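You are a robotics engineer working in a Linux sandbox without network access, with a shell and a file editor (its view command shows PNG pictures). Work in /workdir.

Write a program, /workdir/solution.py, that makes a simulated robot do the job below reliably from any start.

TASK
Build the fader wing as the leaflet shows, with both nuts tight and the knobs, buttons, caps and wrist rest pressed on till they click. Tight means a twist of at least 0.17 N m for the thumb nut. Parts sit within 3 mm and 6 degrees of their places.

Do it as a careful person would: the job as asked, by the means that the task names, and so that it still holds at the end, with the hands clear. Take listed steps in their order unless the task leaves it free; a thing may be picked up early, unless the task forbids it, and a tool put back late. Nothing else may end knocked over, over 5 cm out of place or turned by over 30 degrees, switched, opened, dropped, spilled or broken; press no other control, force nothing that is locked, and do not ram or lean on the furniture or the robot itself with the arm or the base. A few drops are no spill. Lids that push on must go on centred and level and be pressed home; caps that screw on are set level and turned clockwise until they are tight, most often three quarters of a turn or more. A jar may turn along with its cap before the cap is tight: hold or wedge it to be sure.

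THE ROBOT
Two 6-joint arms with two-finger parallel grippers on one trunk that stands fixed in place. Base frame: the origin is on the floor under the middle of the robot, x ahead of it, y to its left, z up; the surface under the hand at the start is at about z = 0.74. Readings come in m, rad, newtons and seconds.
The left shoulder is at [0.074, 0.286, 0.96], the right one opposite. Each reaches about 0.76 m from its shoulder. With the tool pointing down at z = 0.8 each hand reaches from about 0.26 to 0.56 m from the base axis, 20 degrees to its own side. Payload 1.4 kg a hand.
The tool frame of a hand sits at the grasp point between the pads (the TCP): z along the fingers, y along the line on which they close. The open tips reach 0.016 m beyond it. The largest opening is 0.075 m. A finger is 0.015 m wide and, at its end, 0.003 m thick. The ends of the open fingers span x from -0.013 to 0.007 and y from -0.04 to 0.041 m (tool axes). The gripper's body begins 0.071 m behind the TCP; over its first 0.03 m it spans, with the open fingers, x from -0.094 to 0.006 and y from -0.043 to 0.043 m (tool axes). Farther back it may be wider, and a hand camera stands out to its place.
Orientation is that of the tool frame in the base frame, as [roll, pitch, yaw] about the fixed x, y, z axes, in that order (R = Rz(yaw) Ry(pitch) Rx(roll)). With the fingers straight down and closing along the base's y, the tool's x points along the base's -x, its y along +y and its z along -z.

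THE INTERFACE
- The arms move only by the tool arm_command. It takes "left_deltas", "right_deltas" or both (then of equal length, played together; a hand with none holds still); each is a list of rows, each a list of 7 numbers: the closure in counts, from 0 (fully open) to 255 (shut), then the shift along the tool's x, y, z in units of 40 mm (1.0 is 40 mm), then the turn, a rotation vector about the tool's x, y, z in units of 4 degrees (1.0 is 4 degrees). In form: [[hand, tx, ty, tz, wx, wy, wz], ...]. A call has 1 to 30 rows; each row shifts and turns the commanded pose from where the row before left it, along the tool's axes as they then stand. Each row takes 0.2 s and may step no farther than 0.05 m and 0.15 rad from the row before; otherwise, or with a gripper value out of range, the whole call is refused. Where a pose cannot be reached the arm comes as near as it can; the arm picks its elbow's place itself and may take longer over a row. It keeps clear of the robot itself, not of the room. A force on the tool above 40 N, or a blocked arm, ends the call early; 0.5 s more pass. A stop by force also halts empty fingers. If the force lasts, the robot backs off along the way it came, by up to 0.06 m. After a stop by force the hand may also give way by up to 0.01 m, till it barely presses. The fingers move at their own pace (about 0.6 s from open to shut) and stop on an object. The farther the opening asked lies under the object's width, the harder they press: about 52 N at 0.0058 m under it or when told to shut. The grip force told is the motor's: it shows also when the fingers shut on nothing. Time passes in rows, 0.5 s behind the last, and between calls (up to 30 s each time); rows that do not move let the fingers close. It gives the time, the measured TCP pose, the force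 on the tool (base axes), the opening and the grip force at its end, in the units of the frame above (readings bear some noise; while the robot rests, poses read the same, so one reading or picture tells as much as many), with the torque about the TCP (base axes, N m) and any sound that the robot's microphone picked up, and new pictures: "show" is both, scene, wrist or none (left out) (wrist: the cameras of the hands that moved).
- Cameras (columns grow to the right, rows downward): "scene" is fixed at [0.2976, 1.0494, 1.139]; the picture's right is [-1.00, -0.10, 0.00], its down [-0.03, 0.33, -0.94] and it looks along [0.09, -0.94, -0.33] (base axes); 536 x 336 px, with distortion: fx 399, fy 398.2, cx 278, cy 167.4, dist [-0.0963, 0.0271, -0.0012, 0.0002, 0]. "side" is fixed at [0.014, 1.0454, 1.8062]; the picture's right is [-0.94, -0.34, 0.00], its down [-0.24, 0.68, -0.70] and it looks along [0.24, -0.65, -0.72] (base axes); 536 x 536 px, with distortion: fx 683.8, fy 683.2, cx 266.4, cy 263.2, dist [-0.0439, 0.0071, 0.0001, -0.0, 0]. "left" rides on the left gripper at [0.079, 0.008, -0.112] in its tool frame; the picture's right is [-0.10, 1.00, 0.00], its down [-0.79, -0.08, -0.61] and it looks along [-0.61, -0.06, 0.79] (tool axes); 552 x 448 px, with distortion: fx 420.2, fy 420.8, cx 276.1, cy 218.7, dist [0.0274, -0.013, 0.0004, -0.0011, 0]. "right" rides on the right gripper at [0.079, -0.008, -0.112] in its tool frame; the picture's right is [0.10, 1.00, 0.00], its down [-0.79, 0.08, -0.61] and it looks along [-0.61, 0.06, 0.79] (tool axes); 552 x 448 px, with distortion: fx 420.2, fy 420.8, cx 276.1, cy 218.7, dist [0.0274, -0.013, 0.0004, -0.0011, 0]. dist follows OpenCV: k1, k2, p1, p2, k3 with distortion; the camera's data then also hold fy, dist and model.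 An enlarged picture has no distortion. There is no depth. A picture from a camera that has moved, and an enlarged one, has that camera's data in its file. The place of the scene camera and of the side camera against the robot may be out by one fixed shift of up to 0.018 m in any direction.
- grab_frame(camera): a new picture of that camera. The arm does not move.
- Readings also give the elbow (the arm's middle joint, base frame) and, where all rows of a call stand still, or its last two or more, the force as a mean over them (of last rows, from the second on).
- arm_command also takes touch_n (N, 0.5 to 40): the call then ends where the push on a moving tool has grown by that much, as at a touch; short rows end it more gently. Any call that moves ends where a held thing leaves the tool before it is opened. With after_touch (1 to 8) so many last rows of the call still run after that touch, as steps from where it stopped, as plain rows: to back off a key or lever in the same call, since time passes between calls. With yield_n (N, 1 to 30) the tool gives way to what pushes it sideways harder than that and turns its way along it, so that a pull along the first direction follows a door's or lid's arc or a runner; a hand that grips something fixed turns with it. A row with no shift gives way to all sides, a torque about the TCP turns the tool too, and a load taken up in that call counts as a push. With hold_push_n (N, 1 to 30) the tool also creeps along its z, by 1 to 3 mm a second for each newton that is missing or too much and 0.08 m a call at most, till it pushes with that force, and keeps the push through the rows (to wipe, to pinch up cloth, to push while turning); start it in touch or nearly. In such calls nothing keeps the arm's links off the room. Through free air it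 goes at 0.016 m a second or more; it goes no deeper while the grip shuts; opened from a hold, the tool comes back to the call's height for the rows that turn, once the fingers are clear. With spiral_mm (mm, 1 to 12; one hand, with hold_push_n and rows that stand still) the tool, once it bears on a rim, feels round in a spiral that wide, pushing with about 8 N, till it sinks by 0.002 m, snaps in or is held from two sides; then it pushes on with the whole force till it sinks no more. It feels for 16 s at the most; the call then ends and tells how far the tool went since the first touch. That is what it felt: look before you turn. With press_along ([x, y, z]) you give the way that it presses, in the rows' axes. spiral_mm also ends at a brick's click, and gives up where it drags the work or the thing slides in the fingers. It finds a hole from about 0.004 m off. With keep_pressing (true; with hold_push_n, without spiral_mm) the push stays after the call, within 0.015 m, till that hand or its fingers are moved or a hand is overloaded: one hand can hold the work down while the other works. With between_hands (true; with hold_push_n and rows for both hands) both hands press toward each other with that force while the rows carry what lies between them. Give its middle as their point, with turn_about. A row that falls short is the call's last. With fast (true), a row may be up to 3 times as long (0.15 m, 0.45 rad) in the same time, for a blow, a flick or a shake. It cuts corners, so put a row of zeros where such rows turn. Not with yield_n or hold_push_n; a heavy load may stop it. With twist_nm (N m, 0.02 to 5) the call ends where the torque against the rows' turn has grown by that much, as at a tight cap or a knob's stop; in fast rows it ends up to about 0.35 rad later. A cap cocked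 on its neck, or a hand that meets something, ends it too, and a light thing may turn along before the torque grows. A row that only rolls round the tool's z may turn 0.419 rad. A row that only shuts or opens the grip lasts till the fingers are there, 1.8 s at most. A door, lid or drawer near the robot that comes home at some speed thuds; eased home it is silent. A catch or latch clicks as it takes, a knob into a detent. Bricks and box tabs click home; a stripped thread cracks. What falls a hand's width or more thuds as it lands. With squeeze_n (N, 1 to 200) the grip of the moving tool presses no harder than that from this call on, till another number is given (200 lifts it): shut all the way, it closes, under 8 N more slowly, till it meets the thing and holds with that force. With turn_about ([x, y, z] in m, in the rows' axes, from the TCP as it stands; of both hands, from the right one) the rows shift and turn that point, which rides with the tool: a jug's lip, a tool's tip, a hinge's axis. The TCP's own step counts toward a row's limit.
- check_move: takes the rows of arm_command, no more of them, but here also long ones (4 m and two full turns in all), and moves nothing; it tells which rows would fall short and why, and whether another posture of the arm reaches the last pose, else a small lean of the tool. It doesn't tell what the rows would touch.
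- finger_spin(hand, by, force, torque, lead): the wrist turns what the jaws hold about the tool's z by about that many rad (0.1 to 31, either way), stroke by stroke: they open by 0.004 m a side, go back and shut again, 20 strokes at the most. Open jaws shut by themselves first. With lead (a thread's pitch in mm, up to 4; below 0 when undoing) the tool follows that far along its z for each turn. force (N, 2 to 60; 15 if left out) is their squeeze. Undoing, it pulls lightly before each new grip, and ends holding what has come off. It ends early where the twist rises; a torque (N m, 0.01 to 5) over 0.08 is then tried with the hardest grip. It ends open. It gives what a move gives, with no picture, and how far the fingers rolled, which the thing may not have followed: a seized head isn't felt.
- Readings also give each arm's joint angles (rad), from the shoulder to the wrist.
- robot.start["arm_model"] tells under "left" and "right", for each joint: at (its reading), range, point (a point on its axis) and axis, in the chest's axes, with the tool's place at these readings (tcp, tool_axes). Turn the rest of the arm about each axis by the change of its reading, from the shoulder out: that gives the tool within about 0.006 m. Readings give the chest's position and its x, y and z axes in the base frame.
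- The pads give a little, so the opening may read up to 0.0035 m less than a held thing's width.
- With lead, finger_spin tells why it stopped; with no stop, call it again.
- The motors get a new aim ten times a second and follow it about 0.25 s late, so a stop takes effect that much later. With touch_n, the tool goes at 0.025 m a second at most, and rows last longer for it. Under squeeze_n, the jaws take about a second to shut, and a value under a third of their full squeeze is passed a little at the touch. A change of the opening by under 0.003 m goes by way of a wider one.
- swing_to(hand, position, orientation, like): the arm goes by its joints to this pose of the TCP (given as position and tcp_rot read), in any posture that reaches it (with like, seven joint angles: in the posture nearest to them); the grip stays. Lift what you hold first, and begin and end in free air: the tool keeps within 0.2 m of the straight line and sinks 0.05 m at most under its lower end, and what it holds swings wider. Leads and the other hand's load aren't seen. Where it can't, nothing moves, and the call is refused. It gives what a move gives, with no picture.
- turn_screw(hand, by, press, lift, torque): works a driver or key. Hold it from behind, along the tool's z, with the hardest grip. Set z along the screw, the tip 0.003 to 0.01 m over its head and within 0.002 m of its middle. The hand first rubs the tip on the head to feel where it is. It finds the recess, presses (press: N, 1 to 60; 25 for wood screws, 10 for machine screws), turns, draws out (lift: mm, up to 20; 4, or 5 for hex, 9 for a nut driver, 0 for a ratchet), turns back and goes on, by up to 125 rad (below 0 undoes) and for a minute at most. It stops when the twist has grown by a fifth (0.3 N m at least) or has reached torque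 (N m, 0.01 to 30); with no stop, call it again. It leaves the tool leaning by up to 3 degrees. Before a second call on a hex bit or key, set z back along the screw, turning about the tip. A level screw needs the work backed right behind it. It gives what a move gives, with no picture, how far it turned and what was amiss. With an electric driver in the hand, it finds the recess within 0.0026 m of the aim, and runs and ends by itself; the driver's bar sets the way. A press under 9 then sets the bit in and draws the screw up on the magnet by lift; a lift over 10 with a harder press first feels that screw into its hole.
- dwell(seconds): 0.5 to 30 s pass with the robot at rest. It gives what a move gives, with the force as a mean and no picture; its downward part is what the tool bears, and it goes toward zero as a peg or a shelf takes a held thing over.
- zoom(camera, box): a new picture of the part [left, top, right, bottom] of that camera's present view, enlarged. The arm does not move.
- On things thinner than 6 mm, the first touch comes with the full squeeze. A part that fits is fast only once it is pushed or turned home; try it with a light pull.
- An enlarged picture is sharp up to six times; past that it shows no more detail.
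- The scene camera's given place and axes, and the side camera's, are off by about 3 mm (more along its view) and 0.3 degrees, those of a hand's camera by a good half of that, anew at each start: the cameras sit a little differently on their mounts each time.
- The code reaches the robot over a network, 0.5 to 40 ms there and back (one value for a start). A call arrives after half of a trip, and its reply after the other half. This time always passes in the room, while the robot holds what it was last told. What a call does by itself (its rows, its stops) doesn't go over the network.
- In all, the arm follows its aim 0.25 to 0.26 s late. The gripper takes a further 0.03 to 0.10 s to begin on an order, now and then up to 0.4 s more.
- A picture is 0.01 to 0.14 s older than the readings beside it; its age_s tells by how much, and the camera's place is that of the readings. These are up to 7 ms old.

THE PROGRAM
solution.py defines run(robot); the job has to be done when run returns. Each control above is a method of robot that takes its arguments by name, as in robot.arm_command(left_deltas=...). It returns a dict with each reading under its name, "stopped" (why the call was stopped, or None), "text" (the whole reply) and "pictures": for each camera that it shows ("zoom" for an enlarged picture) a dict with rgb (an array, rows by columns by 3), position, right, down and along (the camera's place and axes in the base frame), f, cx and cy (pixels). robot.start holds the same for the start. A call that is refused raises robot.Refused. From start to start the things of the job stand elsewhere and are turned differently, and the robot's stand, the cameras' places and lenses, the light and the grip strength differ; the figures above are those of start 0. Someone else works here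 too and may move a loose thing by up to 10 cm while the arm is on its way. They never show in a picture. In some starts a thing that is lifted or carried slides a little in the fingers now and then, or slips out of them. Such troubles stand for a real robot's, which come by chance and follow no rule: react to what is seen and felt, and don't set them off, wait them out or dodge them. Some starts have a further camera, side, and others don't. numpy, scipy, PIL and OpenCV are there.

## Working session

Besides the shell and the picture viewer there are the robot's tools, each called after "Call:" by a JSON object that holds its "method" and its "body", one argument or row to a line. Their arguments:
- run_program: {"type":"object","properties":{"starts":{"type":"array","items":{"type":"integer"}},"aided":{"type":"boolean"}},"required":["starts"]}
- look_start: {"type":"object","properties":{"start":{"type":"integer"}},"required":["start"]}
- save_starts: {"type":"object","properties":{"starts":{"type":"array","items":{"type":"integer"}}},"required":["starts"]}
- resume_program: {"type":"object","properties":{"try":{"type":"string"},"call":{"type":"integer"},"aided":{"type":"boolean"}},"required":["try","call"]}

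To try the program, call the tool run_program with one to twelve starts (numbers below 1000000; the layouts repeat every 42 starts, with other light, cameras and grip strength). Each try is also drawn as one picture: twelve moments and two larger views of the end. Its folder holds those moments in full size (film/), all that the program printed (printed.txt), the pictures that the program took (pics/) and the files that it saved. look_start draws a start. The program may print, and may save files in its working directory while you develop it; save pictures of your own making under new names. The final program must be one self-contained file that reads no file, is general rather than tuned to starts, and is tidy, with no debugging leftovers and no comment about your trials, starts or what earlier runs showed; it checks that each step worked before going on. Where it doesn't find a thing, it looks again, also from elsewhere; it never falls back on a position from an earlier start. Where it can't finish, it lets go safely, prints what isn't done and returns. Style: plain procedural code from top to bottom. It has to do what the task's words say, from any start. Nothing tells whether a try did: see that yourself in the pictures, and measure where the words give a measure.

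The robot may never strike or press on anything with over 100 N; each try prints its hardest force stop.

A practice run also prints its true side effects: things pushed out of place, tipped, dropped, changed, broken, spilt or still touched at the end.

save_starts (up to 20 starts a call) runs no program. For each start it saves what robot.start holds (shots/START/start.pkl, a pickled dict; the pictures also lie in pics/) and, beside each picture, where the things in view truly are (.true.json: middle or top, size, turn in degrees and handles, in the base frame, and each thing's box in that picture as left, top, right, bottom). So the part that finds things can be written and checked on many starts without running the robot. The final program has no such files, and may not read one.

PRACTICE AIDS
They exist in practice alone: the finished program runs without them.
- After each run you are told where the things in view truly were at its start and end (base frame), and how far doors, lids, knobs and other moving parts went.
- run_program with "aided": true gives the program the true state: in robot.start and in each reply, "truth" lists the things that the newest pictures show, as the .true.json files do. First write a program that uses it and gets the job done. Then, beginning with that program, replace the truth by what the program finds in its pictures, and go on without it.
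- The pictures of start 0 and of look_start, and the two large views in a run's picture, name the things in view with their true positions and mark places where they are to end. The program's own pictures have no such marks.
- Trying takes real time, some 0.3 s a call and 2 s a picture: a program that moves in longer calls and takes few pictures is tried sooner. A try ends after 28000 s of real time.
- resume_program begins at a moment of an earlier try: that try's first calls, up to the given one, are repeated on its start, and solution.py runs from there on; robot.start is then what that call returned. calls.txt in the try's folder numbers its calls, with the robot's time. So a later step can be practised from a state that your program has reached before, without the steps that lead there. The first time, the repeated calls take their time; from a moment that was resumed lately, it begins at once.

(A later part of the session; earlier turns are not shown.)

View /workdir/view/a.png

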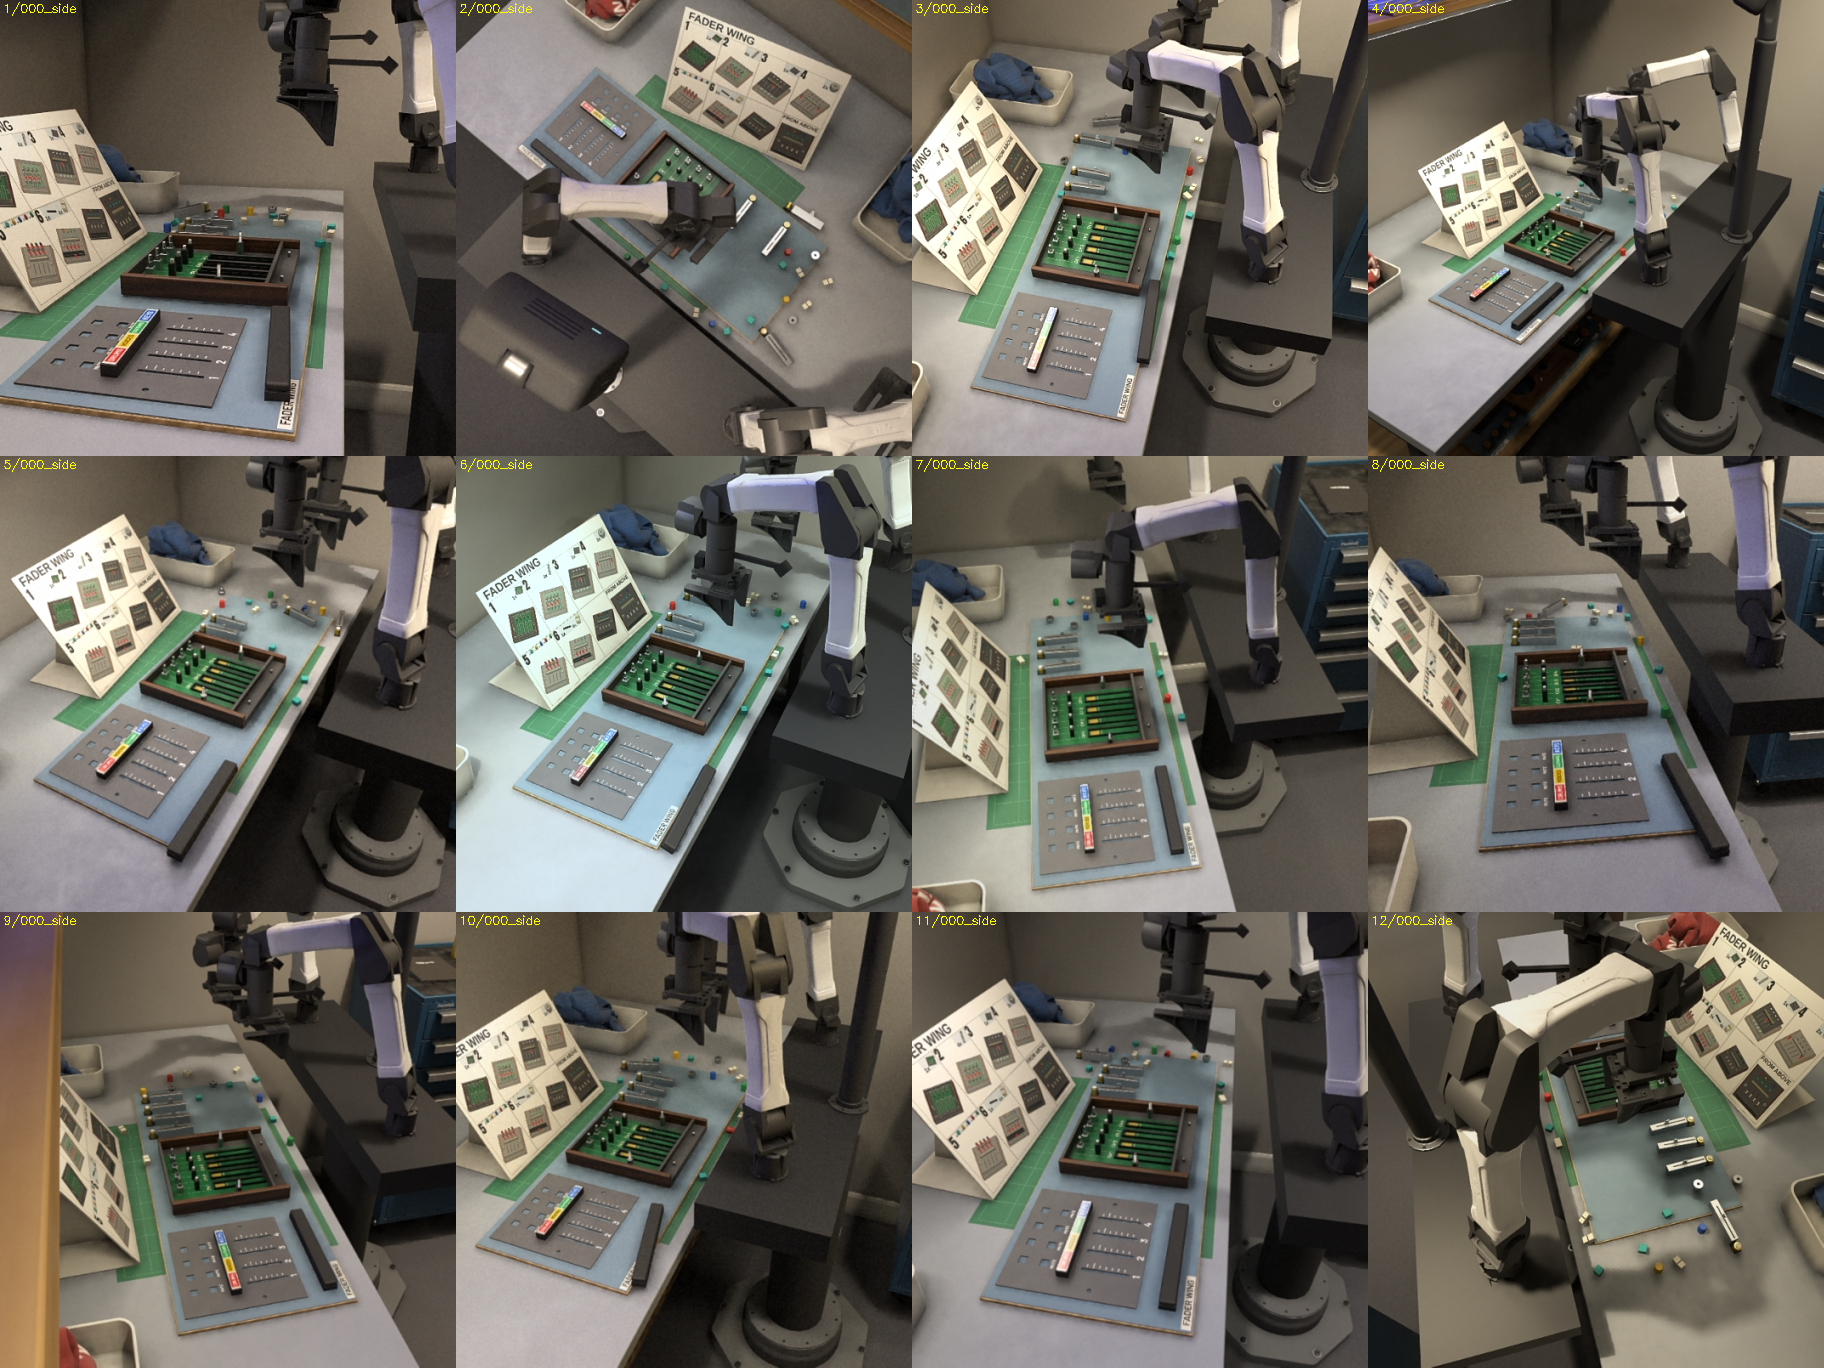

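View /workdir/view/b.png

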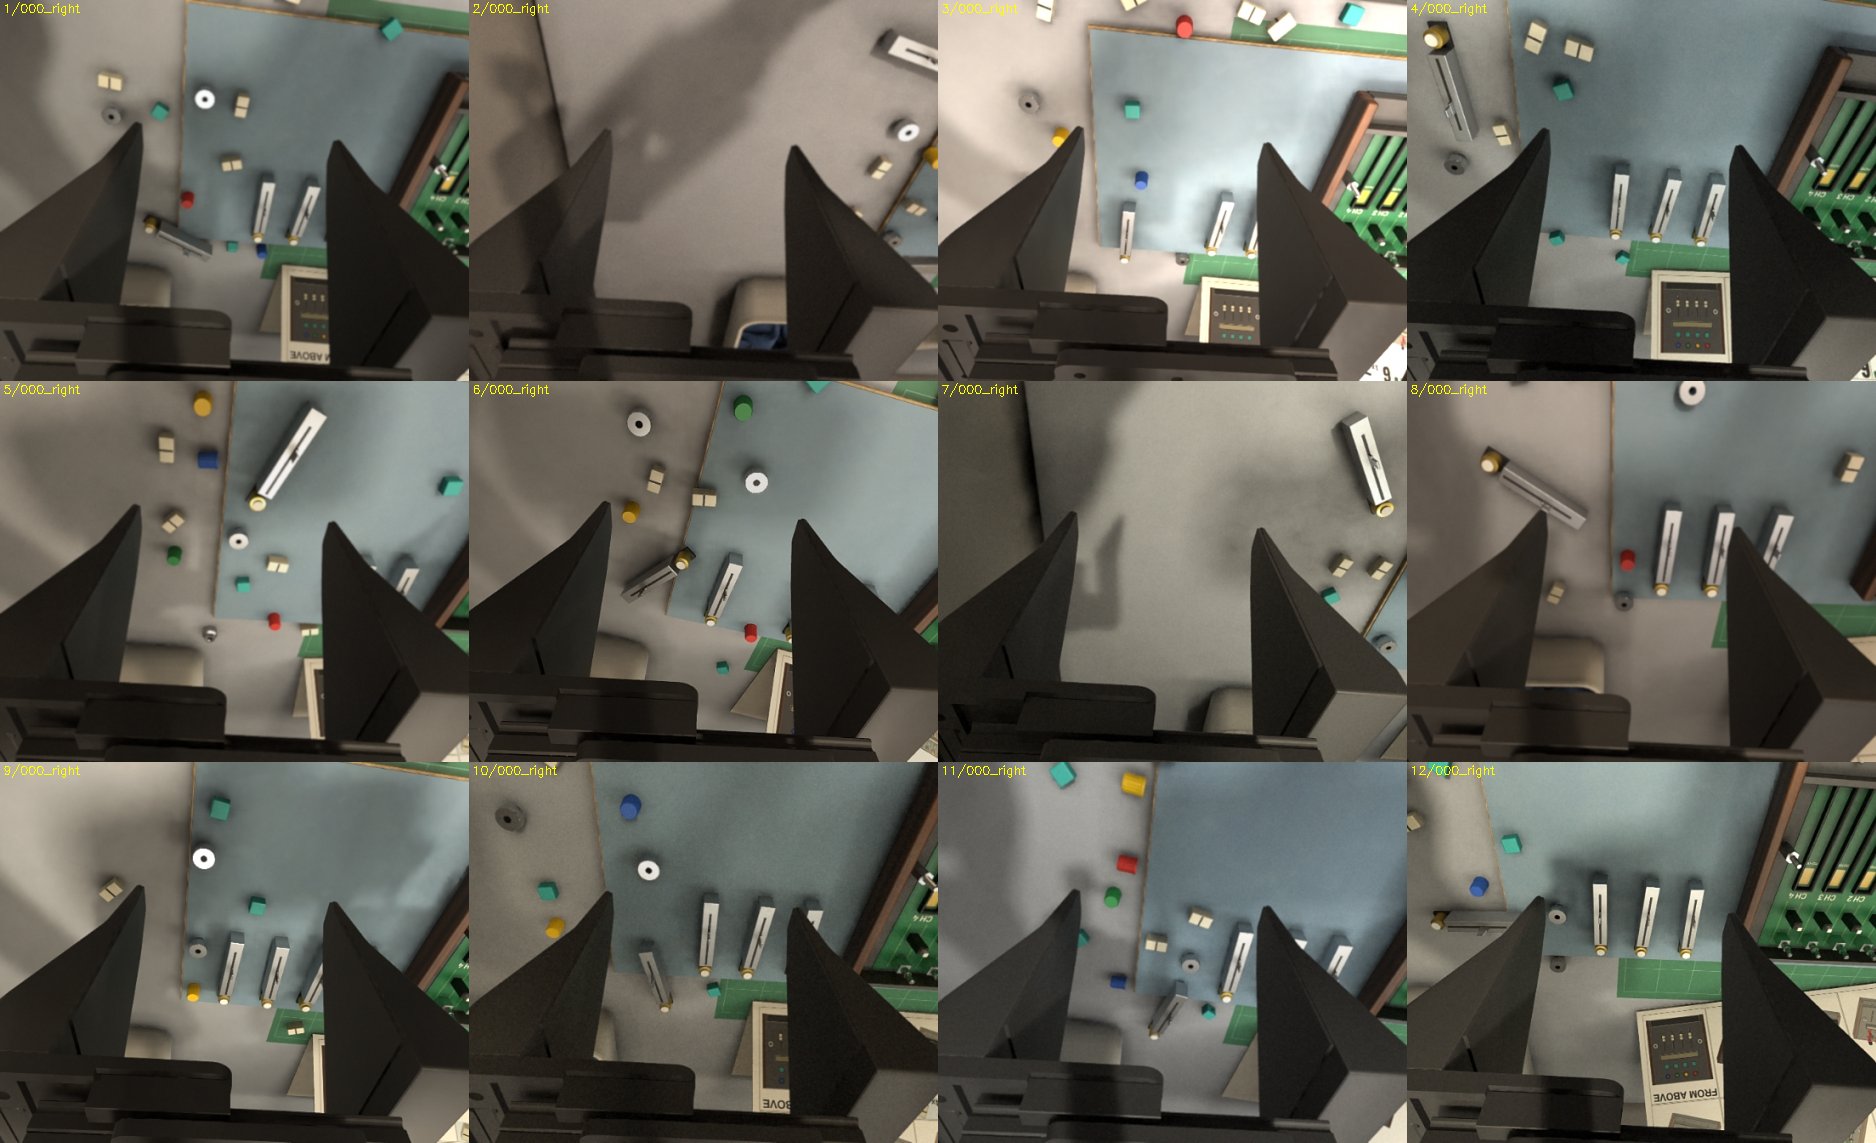

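```bash
cd /workdir; cat > solution.py <<'E'
import numpy as np, time, pickle, os
from scipy.spatial.transform import Rotation as Rot
def run(robot):
    t0=time.time()
    print(os.getcwd(), t0)
    def cmd(rows,**k):
        t=time.time()
        r=robot.arm_command(left_deltas=rows,**k)
        print(rows[0],len(rows),r['time_s'],r['left_position'],r['left_tcp_rot'],r['left_ft_force'],r['left_joint angles'],r['stopped'],round(time.time()-t,2))
        return r
    z=[0,0,0,0,0,0,0]
    r=cmd([z]); print(r['text']); print(r.keys())
    cmd([z]*5)
    cmd([[0,-1,0,0,0,0,0]]*2)
    cmd([z])
    cmd([[0,0,1,0,0,0,0]]*3)
    cmd([z])
    cmd([[0,0,0,1,0,0,0]]*2)
    cmd([z])
    for ax in (1,2,3):
        for sg in (1,-1):
            for i in range(8):
                row=list(z); row[ax]=sg*0.025
                cmd([row])
    cmd([z]*30)
    for i in range(3):
        t=time.time(); r=robot.grab_frame(camera='left'); print(time.time()-t, r.keys(), r['text'])
    t=time.time(); r=robot.zoom(camera='left',box=[138,50,414,274]); print(time.time()-t, r.keys())
    t=time.time(); r=robot.check_move(left_deltas=[[0,-10,0,0,0,0,0]]); print(time.time()-t, r)
    print('total',time.time()-t0, time.time())
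E
```

```text
(no output)
```

Call:
{"method": "run_program", "body": {
  "starts": [0,1,2,3],
  "aided": true
}}

```text
start 0: the program ran to its end; ended at 50 s after 62 calls; force stops 0; side effects: none; picture: runs/004_start0/film.png
truly, at the start (base frame, m): fader wing chassis middle [0.39, 0.18, 0.775], turned -90.0 degrees; face plate middle [0.425, 0.45, 0.758], turned -90.0 degrees; motor fader middle [0.475, 0.005, 0.768], turned -88.0 degrees; motor fader middle [0.465, -0.279, 0.759], turned 71.0 degrees; motor fader middle [0.579, -0.201, 0.759], turned -175.0 degrees; motor fader middle [0.474, -0.147, 0.768], turned 93.0 degrees; wrist rest middle [0.238, 0.448, 0.759], turned 88.0 degrees; fader cap middle [0.203, -0.089, 0.747], turned 30.0 degrees; mute button middle [0.377, -0.288, 0.746], turned 91.0 degrees; green knob middle [0.542, 0.066, 0.758], turned 139.0 degrees; fader cap middle [0.486, -0.195, 0.756], turned -175.0 degrees; mute button middle [0.204, 0.151, 0.746], turned 92.0 degrees; red knob middle [0.199, -0.188, 0.749], turned 101.0 degrees; fader cap middle [0.375, -0.105, 0.756], turned -82.0 degrees; mute button middle [0.535, -0.057, 0.755], turned 6.0 degrees; blue knob middle [0.204, 0.043, 0.749], turned 126.0 degrees
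truly, at the end (base frame, m): fader wing chassis middle [0.39, 0.18, 0.775], turned -90.0 degrees; face plate middle [0.425, 0.45, 0.758], turned -90.0 degrees; motor fader middle [0.475, 0.005, 0.768], turned -88.0 degrees; motor fader middle [0.465, -0.279, 0.759], turned 71.0 degrees; motor fader middle [0.579, -0.201, 0.759], turned -175.0 degrees; motor fader middle [0.474, -0.147, 0.768], turned 93.0 degrees; wrist rest middle [0.238, 0.448, 0.759], turned 88.0 degrees; fader cap middle [0.203, -0.089, 0.747], turned 30.0 degrees; mute button middle [0.377, -0.288, 0.746], turned 91.0 degrees; green knob middle [0.542, 0.066, 0.758], turned 139.0 degrees; fader cap middle [0.486, -0.195, 0.756], turned -175.0 degrees; mute button middle [0.204, 0.151, 0.746], turned 92.0 degrees; red knob middle [0.199, -0.188, 0.749], turned 101.0 degrees; fader cap middle [0.375, -0.105, 0.756], turned -82.0 degrees; mute button middle [0.535, -0.057, 0.755], turned 6.0 degrees; blue knob middle [0.204, 0.043, 0.749], turned 126.0 degrees
hort': 'row 1 (row 1: joint 4 at its end (1 is at the shoulder); short by 0.254 m and 0.0 rad; no clear posture reaches the last pose from here)', 'truth': [{'name': 'fader wing chassis', 'centre': [0.39, 0.18, 0.775], 'size': [0.238, 0.25, 0.052], 'yaw': -90.0, 'tilt': 0, 'foot_top_z': [0.749, 0.801]}, {'name': 'face plate', 'centre': [0.425, 0.45, 0.758], 'size': [0.212, 0.219, 0.019], 'yaw': -90.0, 'tilt': 0, 'foot_top_z': [0.749, 0.768]}, {'name': 'motor fader', 'centre': [0.475, 0.005, 0.768], 'size': [0.016, 0.11, 0.037], 'yaw': -88.0, 'tilt': 0, 'foot_top_z': [0.749, 0.786]}, {'name': 'motor fader', 'centre': [0.465, -0.279, 0.759], 'size': [0.016, 0.11, 0.037], 'yaw': 71.0, 'tilt': 0, 'foot_top_z': [0.74, 0.777]}, {'name': 'motor fader',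 'centre': [0.579, -0.201, 0.759], 'size': [0.016, 0.11, 0.037], 'yaw': -175.0, 'tilt': 0, 'foot_top_z': [0.74, 0.777]}, {'name': 'motor fader', 'centre': [0.474, -0.147, 0.768], 'size': [0.016, 0.11, 0.037], 'yaw': 93.0, 'tilt': 0, 'foot_top_z': [0.749, 0.786]}, {'name': 'wrist rest', 'centre': [0.238, 0.448, 0.759], 'size': [0.2, 0.026, 0.021], 'yaw': 88.0, 'tilt': 0, 'foot_top_z': [0.749, 0.77]}, {'name': 'fader cap', 'centre': [0.203, -0.089, 0.747], 'size': [0.013, 0.024, 0.014], 'yaw': 30.0, 'tilt': 0, 'foot_top_z': [0.74, 0.754]}, {'name': 'mute button', 'centre': [0.377, -0.288, 0.746], 'size': [0.016, 0.016, 0.013], 'yaw': 91.0, 'tilt': 0, 'foot_top_z': [0.74, 0.753]}, {'name': 'green knob', 'centre': [0.542, 0.066, 0.758], 'size': [0.017, 0.016, 0.019], 'yaw': 139.0, 'tilt': 0, 'foot_top_z': [0.749, 0.768]}, {'name': 'fader cap', 'centre': [0.486, -0.195, 0.756], 'size': [0.013, 0.024, 0.014], 'yaw': -175.0, 'tilt': 0, 'foot_top_z': [0.749, 0.763]}, {'name': 'mute button', 'centre': [0.204, 0.151, 0.746], 'size': [0.016, 0.016, 0.013], 'yaw': 92.0, 'tilt': 0, 'foot_top_z': [0.74, 0.753]}, {'name': 'red knob', 'centre': [0.199, -0.188, 0.749], 'size': [0.017, 0.016, 0.019], 'yaw': 101.0, 'tilt': 0, 'foot_top_z': [0.74, 0.759]}, {'name': 'fader cap', 'centre': [0.375, -0.105, 0.756], 'size': [0.013, 0.024, 0.014], 'yaw': -82.0, 'tilt': 0, 'foot_top_z': [0.749, 0.763]}, {'name': 'mute button', 'centre': [0.535, -0.057, 0.755], 'size': [0.016, 0.016, 0.013], 'yaw': 6.0, 'tilt': 0, 'foot_top_z': [0.749, 0.762]}, {'name': 'blue knob', 'centre': [0.204, 0.043, 0.749], 'size': [0.017, 0.016, 0.019], 'yaw': 126.0, 'tilt': 0, 'foot_top_z': [0.74, 0.759]}], 'pictures': {}}
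total 25.359413146972656 1798024701.3010855

start 1: the program ran to its end; ended at 48 s after 62 calls; force stops 0; side effects: none; picture: runs/004_start1/film.png
truly, at the start (base frame, m): fader wing chassis middle [0.44, 0.18, 0.775], turned -90.0 degrees; face plate middle [0.474, 0.45, 0.758], turned -90.0 degrees; motor fader middle [0.525, 0.005, 0.768], turned -88.0 degrees; motor fader middle [0.525, -0.05, 0.768], turned -93.0 degrees; motor fader middle [0.525, -0.105, 0.768], turned -89.0 degrees; motor fader middle [0.59, -0.217, 0.768], turned 151.0 degrees; wrist rest middle [0.312, 0.431, 0.759], turned 95.0 degrees; fader cap middle [0.262, -0.122, 0.746], turned -59.0 degrees; mute button middle [0.61, -0.136, 0.75], turned 89.0 degrees; green knob middle [0.523, -0.286, 0.749], turned 104.0 degrees; fader cap middle [0.455, -0.155, 0.756], turned -164.0 degrees; mute button middle [0.4, -0.245, 0.746], turned -121.0 degrees; red knob middle [0.519, -0.207, 0.758], turned -109.0 degrees; fader cap middle [0.377, -0.153, 0.756], turned 86.0 degrees; mute button middle [0.262, -0.173, 0.746], turned -10.0 degrees; blue knob middle [0.614, -0.09, 0.749], turned 18.0 degrees
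truly, at the end (base frame, m): fader wing chassis middle [0.44, 0.18, 0.775], turned -90.0 degrees; face plate middle [0.474, 0.45, 0.758], turned -90.0 degrees; motor fader middle [0.525, 0.005, 0.768], turned -88.0 degrees; motor fader middle [0.525, -0.05, 0.768], turned -93.0 degrees; motor fader middle [0.525, -0.105, 0.768], turned -89.0 degrees; motor fader middle [0.59, -0.217, 0.768], turned 151.0 degrees; wrist rest middle [0.312, 0.431, 0.759], turned 95.0 degrees; fader cap middle [0.262, -0.122, 0.746], turned -59.0 degrees; mute button middle [0.61, -0.136, 0.75], turned 89.0 degrees; green knob middle [0.523, -0.286, 0.749], turned 104.0 degrees; fader cap middle [0.455, -0.155, 0.756], turned -164.0 degrees; mute button middle [0.4, -0.245, 0.746], turned -121.0 degrees; red knob middle [0.519, -0.207, 0.758], turned -109.0 degrees; fader cap middle [0.377, -0.153, 0.756], turned 86.0 degrees; mute button middle [0.262, -0.173, 0.746], turned -10.0 degrees; blue knob middle [0.614, -0.09, 0.749], turned 18.0 degrees
ort': 'row 1 (row 1: joint 4 at its end (1 is at the shoulder); short by 0.252 m and 0.0 rad; no clear posture reaches the last pose from here)', 'truth': [{'name': 'fader wing chassis', 'centre': [0.44, 0.18, 0.775], 'size': [0.238, 0.25, 0.052], 'yaw': -90.0, 'tilt': 0, 'foot_top_z': [0.749, 0.801]}, {'name': 'face plate', 'centre': [0.474, 0.45, 0.758], 'size': [0.212, 0.219, 0.019], 'yaw': -90.0, 'tilt': 0, 'foot_top_z': [0.749, 0.768]}, {'name': 'motor fader', 'centre': [0.525, 0.005, 0.768], 'size': [0.016, 0.11, 0.037], 'yaw': -88.0, 'tilt': 0, 'foot_top_z': [0.749, 0.786]}, {'name': 'motor fader', 'centre': [0.525, -0.05, 0.768], 'size': [0.016, 0.11, 0.037], 'yaw': -93.0, 'tilt': 0, 'foot_top_z': [0.749, 0.786]}, {'name': 'motor fader',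 'centre': [0.525, -0.105, 0.768], 'size': [0.016, 0.11, 0.037], 'yaw': -89.0, 'tilt': 0, 'foot_top_z': [0.749, 0.786]}, {'name': 'motor fader', 'centre': [0.59, -0.217, 0.768], 'size': [0.016, 0.11, 0.037], 'yaw': 151.0, 'tilt': 0, 'foot_top_z': [0.749, 0.786]}, {'name': 'wrist rest', 'centre': [0.312, 0.431, 0.759], 'size': [0.2, 0.026, 0.021], 'yaw': 95.0, 'tilt': 0, 'foot_top_z': [0.749, 0.77]}, {'name': 'fader cap', 'centre': [0.262, -0.122, 0.746], 'size': [0.013, 0.024, 0.014], 'yaw': -59.0, 'tilt': 90, 'foot_top_z': [0.74, 0.753]}, {'name': 'mute button', 'centre': [0.61, -0.136, 0.75], 'size': [0.016, 0.016, 0.013], 'yaw': 89.0, 'tilt': 35, 'foot_top_z': [0.74, 0.76]}, {'name': 'green knob', 'centre': [0.523, -0.286, 0.749], 'size': [0.017, 0.016, 0.019], 'yaw': 104.0, 'tilt': 0, 'foot_top_z': [0.74, 0.759]}, {'name': 'fader cap', 'centre': [0.455, -0.155, 0.756], 'size': [0.013, 0.024, 0.014], 'yaw': -164.0, 'tilt': 0, 'foot_top_z': [0.749, 0.763]}, {'name': 'mute button', 'centre': [0.4, -0.245, 0.746], 'size': [0.016, 0.016, 0.013], 'yaw': -121.0, 'tilt': 0, 'foot_top_z': [0.74, 0.753]}, {'name': 'red knob', 'centre': [0.519, -0.207, 0.758], 'size': [0.017, 0.016, 0.019], 'yaw': -109.0, 'tilt': 0, 'foot_top_z': [0.749, 0.768]}, {'name': 'fader cap', 'centre': [0.377, -0.153, 0.756], 'size': [0.013, 0.024, 0.014], 'yaw': 86.0, 'tilt': 0, 'foot_top_z': [0.749, 0.763]}, {'name': 'mute button', 'centre': [0.262, -0.173, 0.746], 'size': [0.016, 0.016, 0.013], 'yaw': -10.0, 'tilt': 0, 'foot_top_z': [0.74, 0.753]}, {'name': 'blue knob', 'centre': [0.614, -0.09, 0.749], 'size': [0.017, 0.016, 0.019], 'yaw': 18.0, 'tilt': 0, 'foot_top_z': [0.74, 0.759]}], 'pictures': {}}
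total 24.5259530544281 1798024700.1875432

start 2: the program ran to its end; ended at 50 s after 62 calls; force stops 0; side effects: none; picture: runs/004_start2/film.png
truly, at the start (base frame, m): fader wing chassis middle [0.39, 0.18, 0.775], turned -90.0 degrees; face plate middle [0.424, 0.45, 0.758], turned -90.0 degrees; motor fader middle [0.475, 0.005, 0.768], turned -88.0 degrees; motor fader middle [0.579, -0.121, 0.748], turned 175.0 degrees; motor fader middle [0.475, -0.105, 0.768], turned -89.0 degrees; motor fader middle [0.261, -0.268, 0.763], turned -13.0 degrees; wrist rest middle [0.271, 0.45, 0.759], turned -90.0 degrees; fader cap middle [0.201, -0.067, 0.747], turned -60.0 degrees; mute button middle [0.214, -0.154, 0.746], turned 139.0 degrees; green knob middle [0.199, 0.157, 0.749], turned -146.0 degrees; fader cap middle [0.392, -0.267, 0.747], turned 75.0 degrees; mute button middle [0.2, 0.034, 0.746], turned -74.0 degrees; red knob middle [0.466, -0.149, 0.758], turned 105.0 degrees; fader cap middle [0.472, -0.272, 0.747], turned -123.0 degrees; mute button middle [0.272, -0.182, 0.755], turned -177.0 degrees; blue knob middle [0.206, -0.115, 0.749], turned 149.0 degrees
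truly, at the end (base frame, m): fader wing chassis middle [0.39, 0.18, 0.775], turned -90.0 degrees; face plate middle [0.424, 0.45, 0.758], turned -90.0 degrees; motor fader middle [0.475, 0.005, 0.768], turned -88.0 degrees; motor fader middle [0.579, -0.121, 0.748], turned 175.0 degrees; motor fader middle [0.475, -0.105, 0.768], turned -89.0 degrees; motor fader middle [0.261, -0.268, 0.763], turned -13.0 degrees; wrist rest middle [0.271, 0.45, 0.759], turned -90.0 degrees; fader cap middle [0.201, -0.067, 0.747], turned -60.0 degrees; mute button middle [0.214, -0.154, 0.746], turned 139.0 degrees; green knob middle [0.199, 0.157, 0.749], turned -146.0 degrees; fader cap middle [0.392, -0.267, 0.747], turned 75.0 degrees; mute button middle [0.2, 0.034, 0.746], turned -74.0 degrees; red knob middle [0.466, -0.149, 0.758], turned 105.0 degrees; fader cap middle [0.472, -0.272, 0.747], turned -123.0 degrees; mute button middle [0.272, -0.182, 0.755], turned -177.0 degrees; blue knob middle [0.206, -0.115, 0.749], turned 149.0 degrees
: 'row 1 (row 1: joint 4 at its end (1 is at the shoulder); short by 0.248 m and 0.0 rad; no clear posture reaches the last pose from here)', 'truth': [{'name': 'fader wing chassis', 'centre': [0.39, 0.18, 0.775], 'size': [0.238, 0.25, 0.052], 'yaw': -90.0, 'tilt': 0, 'foot_top_z': [0.749, 0.801]}, {'name': 'face plate', 'centre': [0.424, 0.45, 0.758], 'size': [0.212, 0.219, 0.019], 'yaw': -90.0, 'tilt': 0, 'foot_top_z': [0.749, 0.768]}, {'name': 'motor fader', 'centre': [0.475, 0.005, 0.768], 'size': [0.016, 0.11, 0.037], 'yaw': -88.0, 'tilt': 0, 'foot_top_z': [0.749, 0.786]}, {'name': 'motor fader', 'centre': [0.579, -0.121, 0.748], 'size': [0.016, 0.11, 0.037], 'yaw': 175.0, 'tilt': 90, 'foot_top_z': [0.74, 0.756]}, {'name': 'motor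 fader', 'centre': [0.475, -0.105, 0.768], 'size': [0.016, 0.11, 0.037], 'yaw': -89.0, 'tilt': 0, 'foot_top_z': [0.749, 0.786]}, {'name': 'motor fader', 'centre': [0.261, -0.268, 0.763], 'size': [0.016, 0.11, 0.037], 'yaw': -13.0, 'tilt': 5, 'foot_top_z': [0.74, 0.787]}, {'name': 'wrist rest', 'centre': [0.271, 0.45, 0.759], 'size': [0.2, 0.026, 0.021], 'yaw': -90.0, 'tilt': 0, 'foot_top_z': [0.749, 0.77]}, {'name': 'fader cap', 'centre': [0.201, -0.067, 0.747], 'size': [0.013, 0.024, 0.014], 'yaw': -60.0, 'tilt': 0, 'foot_top_z': [0.74, 0.754]}, {'name': 'mute button', 'centre': [0.214, -0.154, 0.746], 'size': [0.016, 0.016, 0.013], 'yaw': 139.0, 'tilt': 0, 'foot_top_z': [0.74, 0.753]}, {'name': 'green knob', 'centre': [0.199, 0.157, 0.749], 'size': [0.017, 0.016, 0.019], 'yaw': -146.0, 'tilt': 0, 'foot_top_z': [0.74, 0.759]}, {'name': 'fader cap', 'centre': [0.392, -0.267, 0.747], 'size': [0.013, 0.024, 0.014], 'yaw': 75.0, 'tilt': 0, 'foot_top_z': [0.74, 0.754]}, {'name': 'mute button', 'centre': [0.2, 0.034, 0.746], 'size': [0.016, 0.016, 0.013], 'yaw': -74.0, 'tilt': 0, 'foot_top_z': [0.74, 0.753]}, {'name': 'red knob', 'centre': [0.466, -0.149, 0.758], 'size': [0.017, 0.016, 0.019], 'yaw': 105.0, 'tilt': 0, 'foot_top_z': [0.749, 0.768]}, {'name': 'fader cap', 'centre': [0.472, -0.272, 0.747], 'size': [0.013, 0.024, 0.014], 'yaw': -123.0, 'tilt': 0, 'foot_top_z': [0.74, 0.754]}, {'name': 'mute button', 'centre': [0.272, -0.182, 0.755], 'size': [0.016, 0.016, 0.013], 'yaw': -177.0, 'tilt': 0, 'foot_top_z': [0.749, 0.762]}, {'name': 'blue knob', 'centre': [0.206, -0.115, 0.749], 'size': [0.017, 0.016, 0.019], 'yaw': 149.0, 'tilt': 0, 'foot_top_z': [0.74, 0.759]}], 'pictures': {}}
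total 25.682852745056152 1798024701.7995975

start 3: the program ran to its end; ended at 49 s after 62 calls; force stops 0; side effects: none; picture: runs/004_start3/film.png
truly, at the start (base frame, m): fader wing chassis middle [0.44, 0.23, 0.775], turned -90.0 degrees; face plate middle [0.475, 0.5, 0.758], turned -90.0 degrees; motor fader middle [0.525, 0.055, 0.768], turned -88.0 degrees; motor fader middle [0.525, 0.0, 0.768], turned -93.0 degrees; motor fader middle [0.555, -0.126, 0.768], turned -93.0 degrees; motor fader middle [0.527, -0.234, 0.759], turned 111.0 degrees; wrist rest middle [0.281, 0.405, 0.759], turned 95.0 degrees; fader cap middle [0.251, -0.125, 0.747], turned -150.0 degrees; mute button middle [0.269, 0.217, 0.75], turned 11.0 degrees; green knob middle [0.262, 0.166, 0.749], turned -57.0 degrees; fader cap middle [0.262, 0.015, 0.746], turned 132.0 degrees; mute button middle [0.246, 0.078, 0.746], turned -10.0 degrees; red knob middle [0.271, -0.077, 0.749], turned -72.0 degrees; fader cap middle [0.253, -0.017, 0.747], turned 164.0 degrees; mute button middle [0.36, -0.124, 0.755], turned 94.0 degrees; blue knob middle [0.456, -0.11, 0.758], turned -20.0 degrees
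truly, at the end (base frame, m): fader wing chassis middle [0.44, 0.23, 0.775], turned -90.0 degrees; face plate middle [0.475, 0.5, 0.758], turned -90.0 degrees; motor fader middle [0.525, 0.055, 0.768], turned -88.0 degrees; motor fader middle [0.525, 0.0, 0.768], turned -93.0 degrees; motor fader middle [0.555, -0.126, 0.768], turned -93.0 degrees; motor fader middle [0.527, -0.234, 0.759], turned 111.0 degrees; wrist rest middle [0.281, 0.405, 0.759], turned 95.0 degrees; fader cap middle [0.251, -0.125, 0.747], turned -150.0 degrees; mute button middle [0.269, 0.217, 0.75], turned 11.0 degrees; green knob middle [0.262, 0.166, 0.749], turned -57.0 degrees; fader cap middle [0.262, 0.015, 0.746], turned 132.0 degrees; mute button middle [0.246, 0.078, 0.746], turned -10.0 degrees; red knob middle [0.271, -0.077, 0.749], turned -72.0 degrees; fader cap middle [0.253, -0.017, 0.747], turned 164.0 degrees; mute button middle [0.36, -0.124, 0.755], turned 94.0 degrees; blue knob middle [0.456, -0.11, 0.758], turned -20.0 degrees
fall short': 'row 1 (row 1: joint 4 at its end (1 is at the shoulder); short by 0.277 m and 0.0 rad; no clear posture reaches the last pose from here)', 'truth': [{'name': 'fader wing chassis', 'centre': [0.44, 0.23, 0.775], 'size': [0.238, 0.25, 0.052], 'yaw': -90.0, 'tilt': 0, 'foot_top_z': [0.749, 0.801]}, {'name': 'face plate', 'centre': [0.475, 0.5, 0.758], 'size': [0.212, 0.219, 0.019], 'yaw': -90.0, 'tilt': 0, 'foot_top_z': [0.749, 0.768]}, {'name': 'motor fader', 'centre': [0.525, 0.055, 0.768], 'size': [0.016, 0.11, 0.037], 'yaw': -88.0, 'tilt': 0, 'foot_top_z': [0.749, 0.786]}, {'name': 'motor fader', 'centre': [0.525, 0.0, 0.768], 'size': [0.016, 0.11, 0.037], 'yaw': -93.0, 'tilt': 0, 'foot_top_z': [0.749, 0.786]}, {'name': 'motor fader',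 'centre': [0.555, -0.126, 0.768], 'size': [0.016, 0.11, 0.037], 'yaw': -93.0, 'tilt': 0, 'foot_top_z': [0.749, 0.786]}, {'name': 'motor fader', 'centre': [0.527, -0.234, 0.759], 'size': [0.016, 0.11, 0.037], 'yaw': 111.0, 'tilt': 0, 'foot_top_z': [0.74, 0.777]}, {'name': 'wrist rest', 'centre': [0.281, 0.405, 0.759], 'size': [0.2, 0.026, 0.021], 'yaw': 95.0, 'tilt': 0, 'foot_top_z': [0.749, 0.77]}, {'name': 'fader cap', 'centre': [0.251, -0.125, 0.747], 'size': [0.013, 0.024, 0.014], 'yaw': -150.0, 'tilt': 0, 'foot_top_z': [0.74, 0.754]}, {'name': 'mute button', 'centre': [0.269, 0.217, 0.75], 'size': [0.016, 0.016, 0.013], 'yaw': 11.0, 'tilt': 35, 'foot_top_z': [0.74, 0.76]}, {'name': 'green knob', 'centre': [0.262, 0.166, 0.749], 'size': [0.017, 0.016, 0.019], 'yaw': -57.0, 'tilt': 0, 'foot_top_z': [0.74, 0.759]}, {'name': 'fader cap', 'centre': [0.262, 0.015, 0.746], 'size': [0.013, 0.024, 0.014], 'yaw': 132.0, 'tilt': 90, 'foot_top_z': [0.74, 0.753]}, {'name': 'mute button', 'centre': [0.246, 0.078, 0.746], 'size': [0.016, 0.016, 0.013], 'yaw': -10.0, 'tilt': 0, 'foot_top_z': [0.74, 0.753]}, {'name': 'red knob', 'centre': [0.271, -0.077, 0.749], 'size': [0.017, 0.016, 0.019], 'yaw': -72.0, 'tilt': 0, 'foot_top_z': [0.74, 0.759]}, {'name': 'fader cap', 'centre': [0.253, -0.017, 0.747], 'size': [0.013, 0.024, 0.014], 'yaw': 164.0, 'tilt': 0, 'foot_top_z': [0.74, 0.754]}, {'name': 'mute button', 'centre': [0.36, -0.124, 0.755], 'size': [0.016, 0.016, 0.013], 'yaw': 94.0, 'tilt': 0, 'foot_top_z': [0.749, 0.762]}, {'name': 'blue knob', 'centre': [0.456, -0.11, 0.758], 'size': [0.017, 0.016, 0.019], 'yaw': -20.0, 'tilt': 0, 'foot_top_z': [0.749, 0.768]}], 'pictures': {}}
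total 25.3482563495636 1798024701.2513962
```

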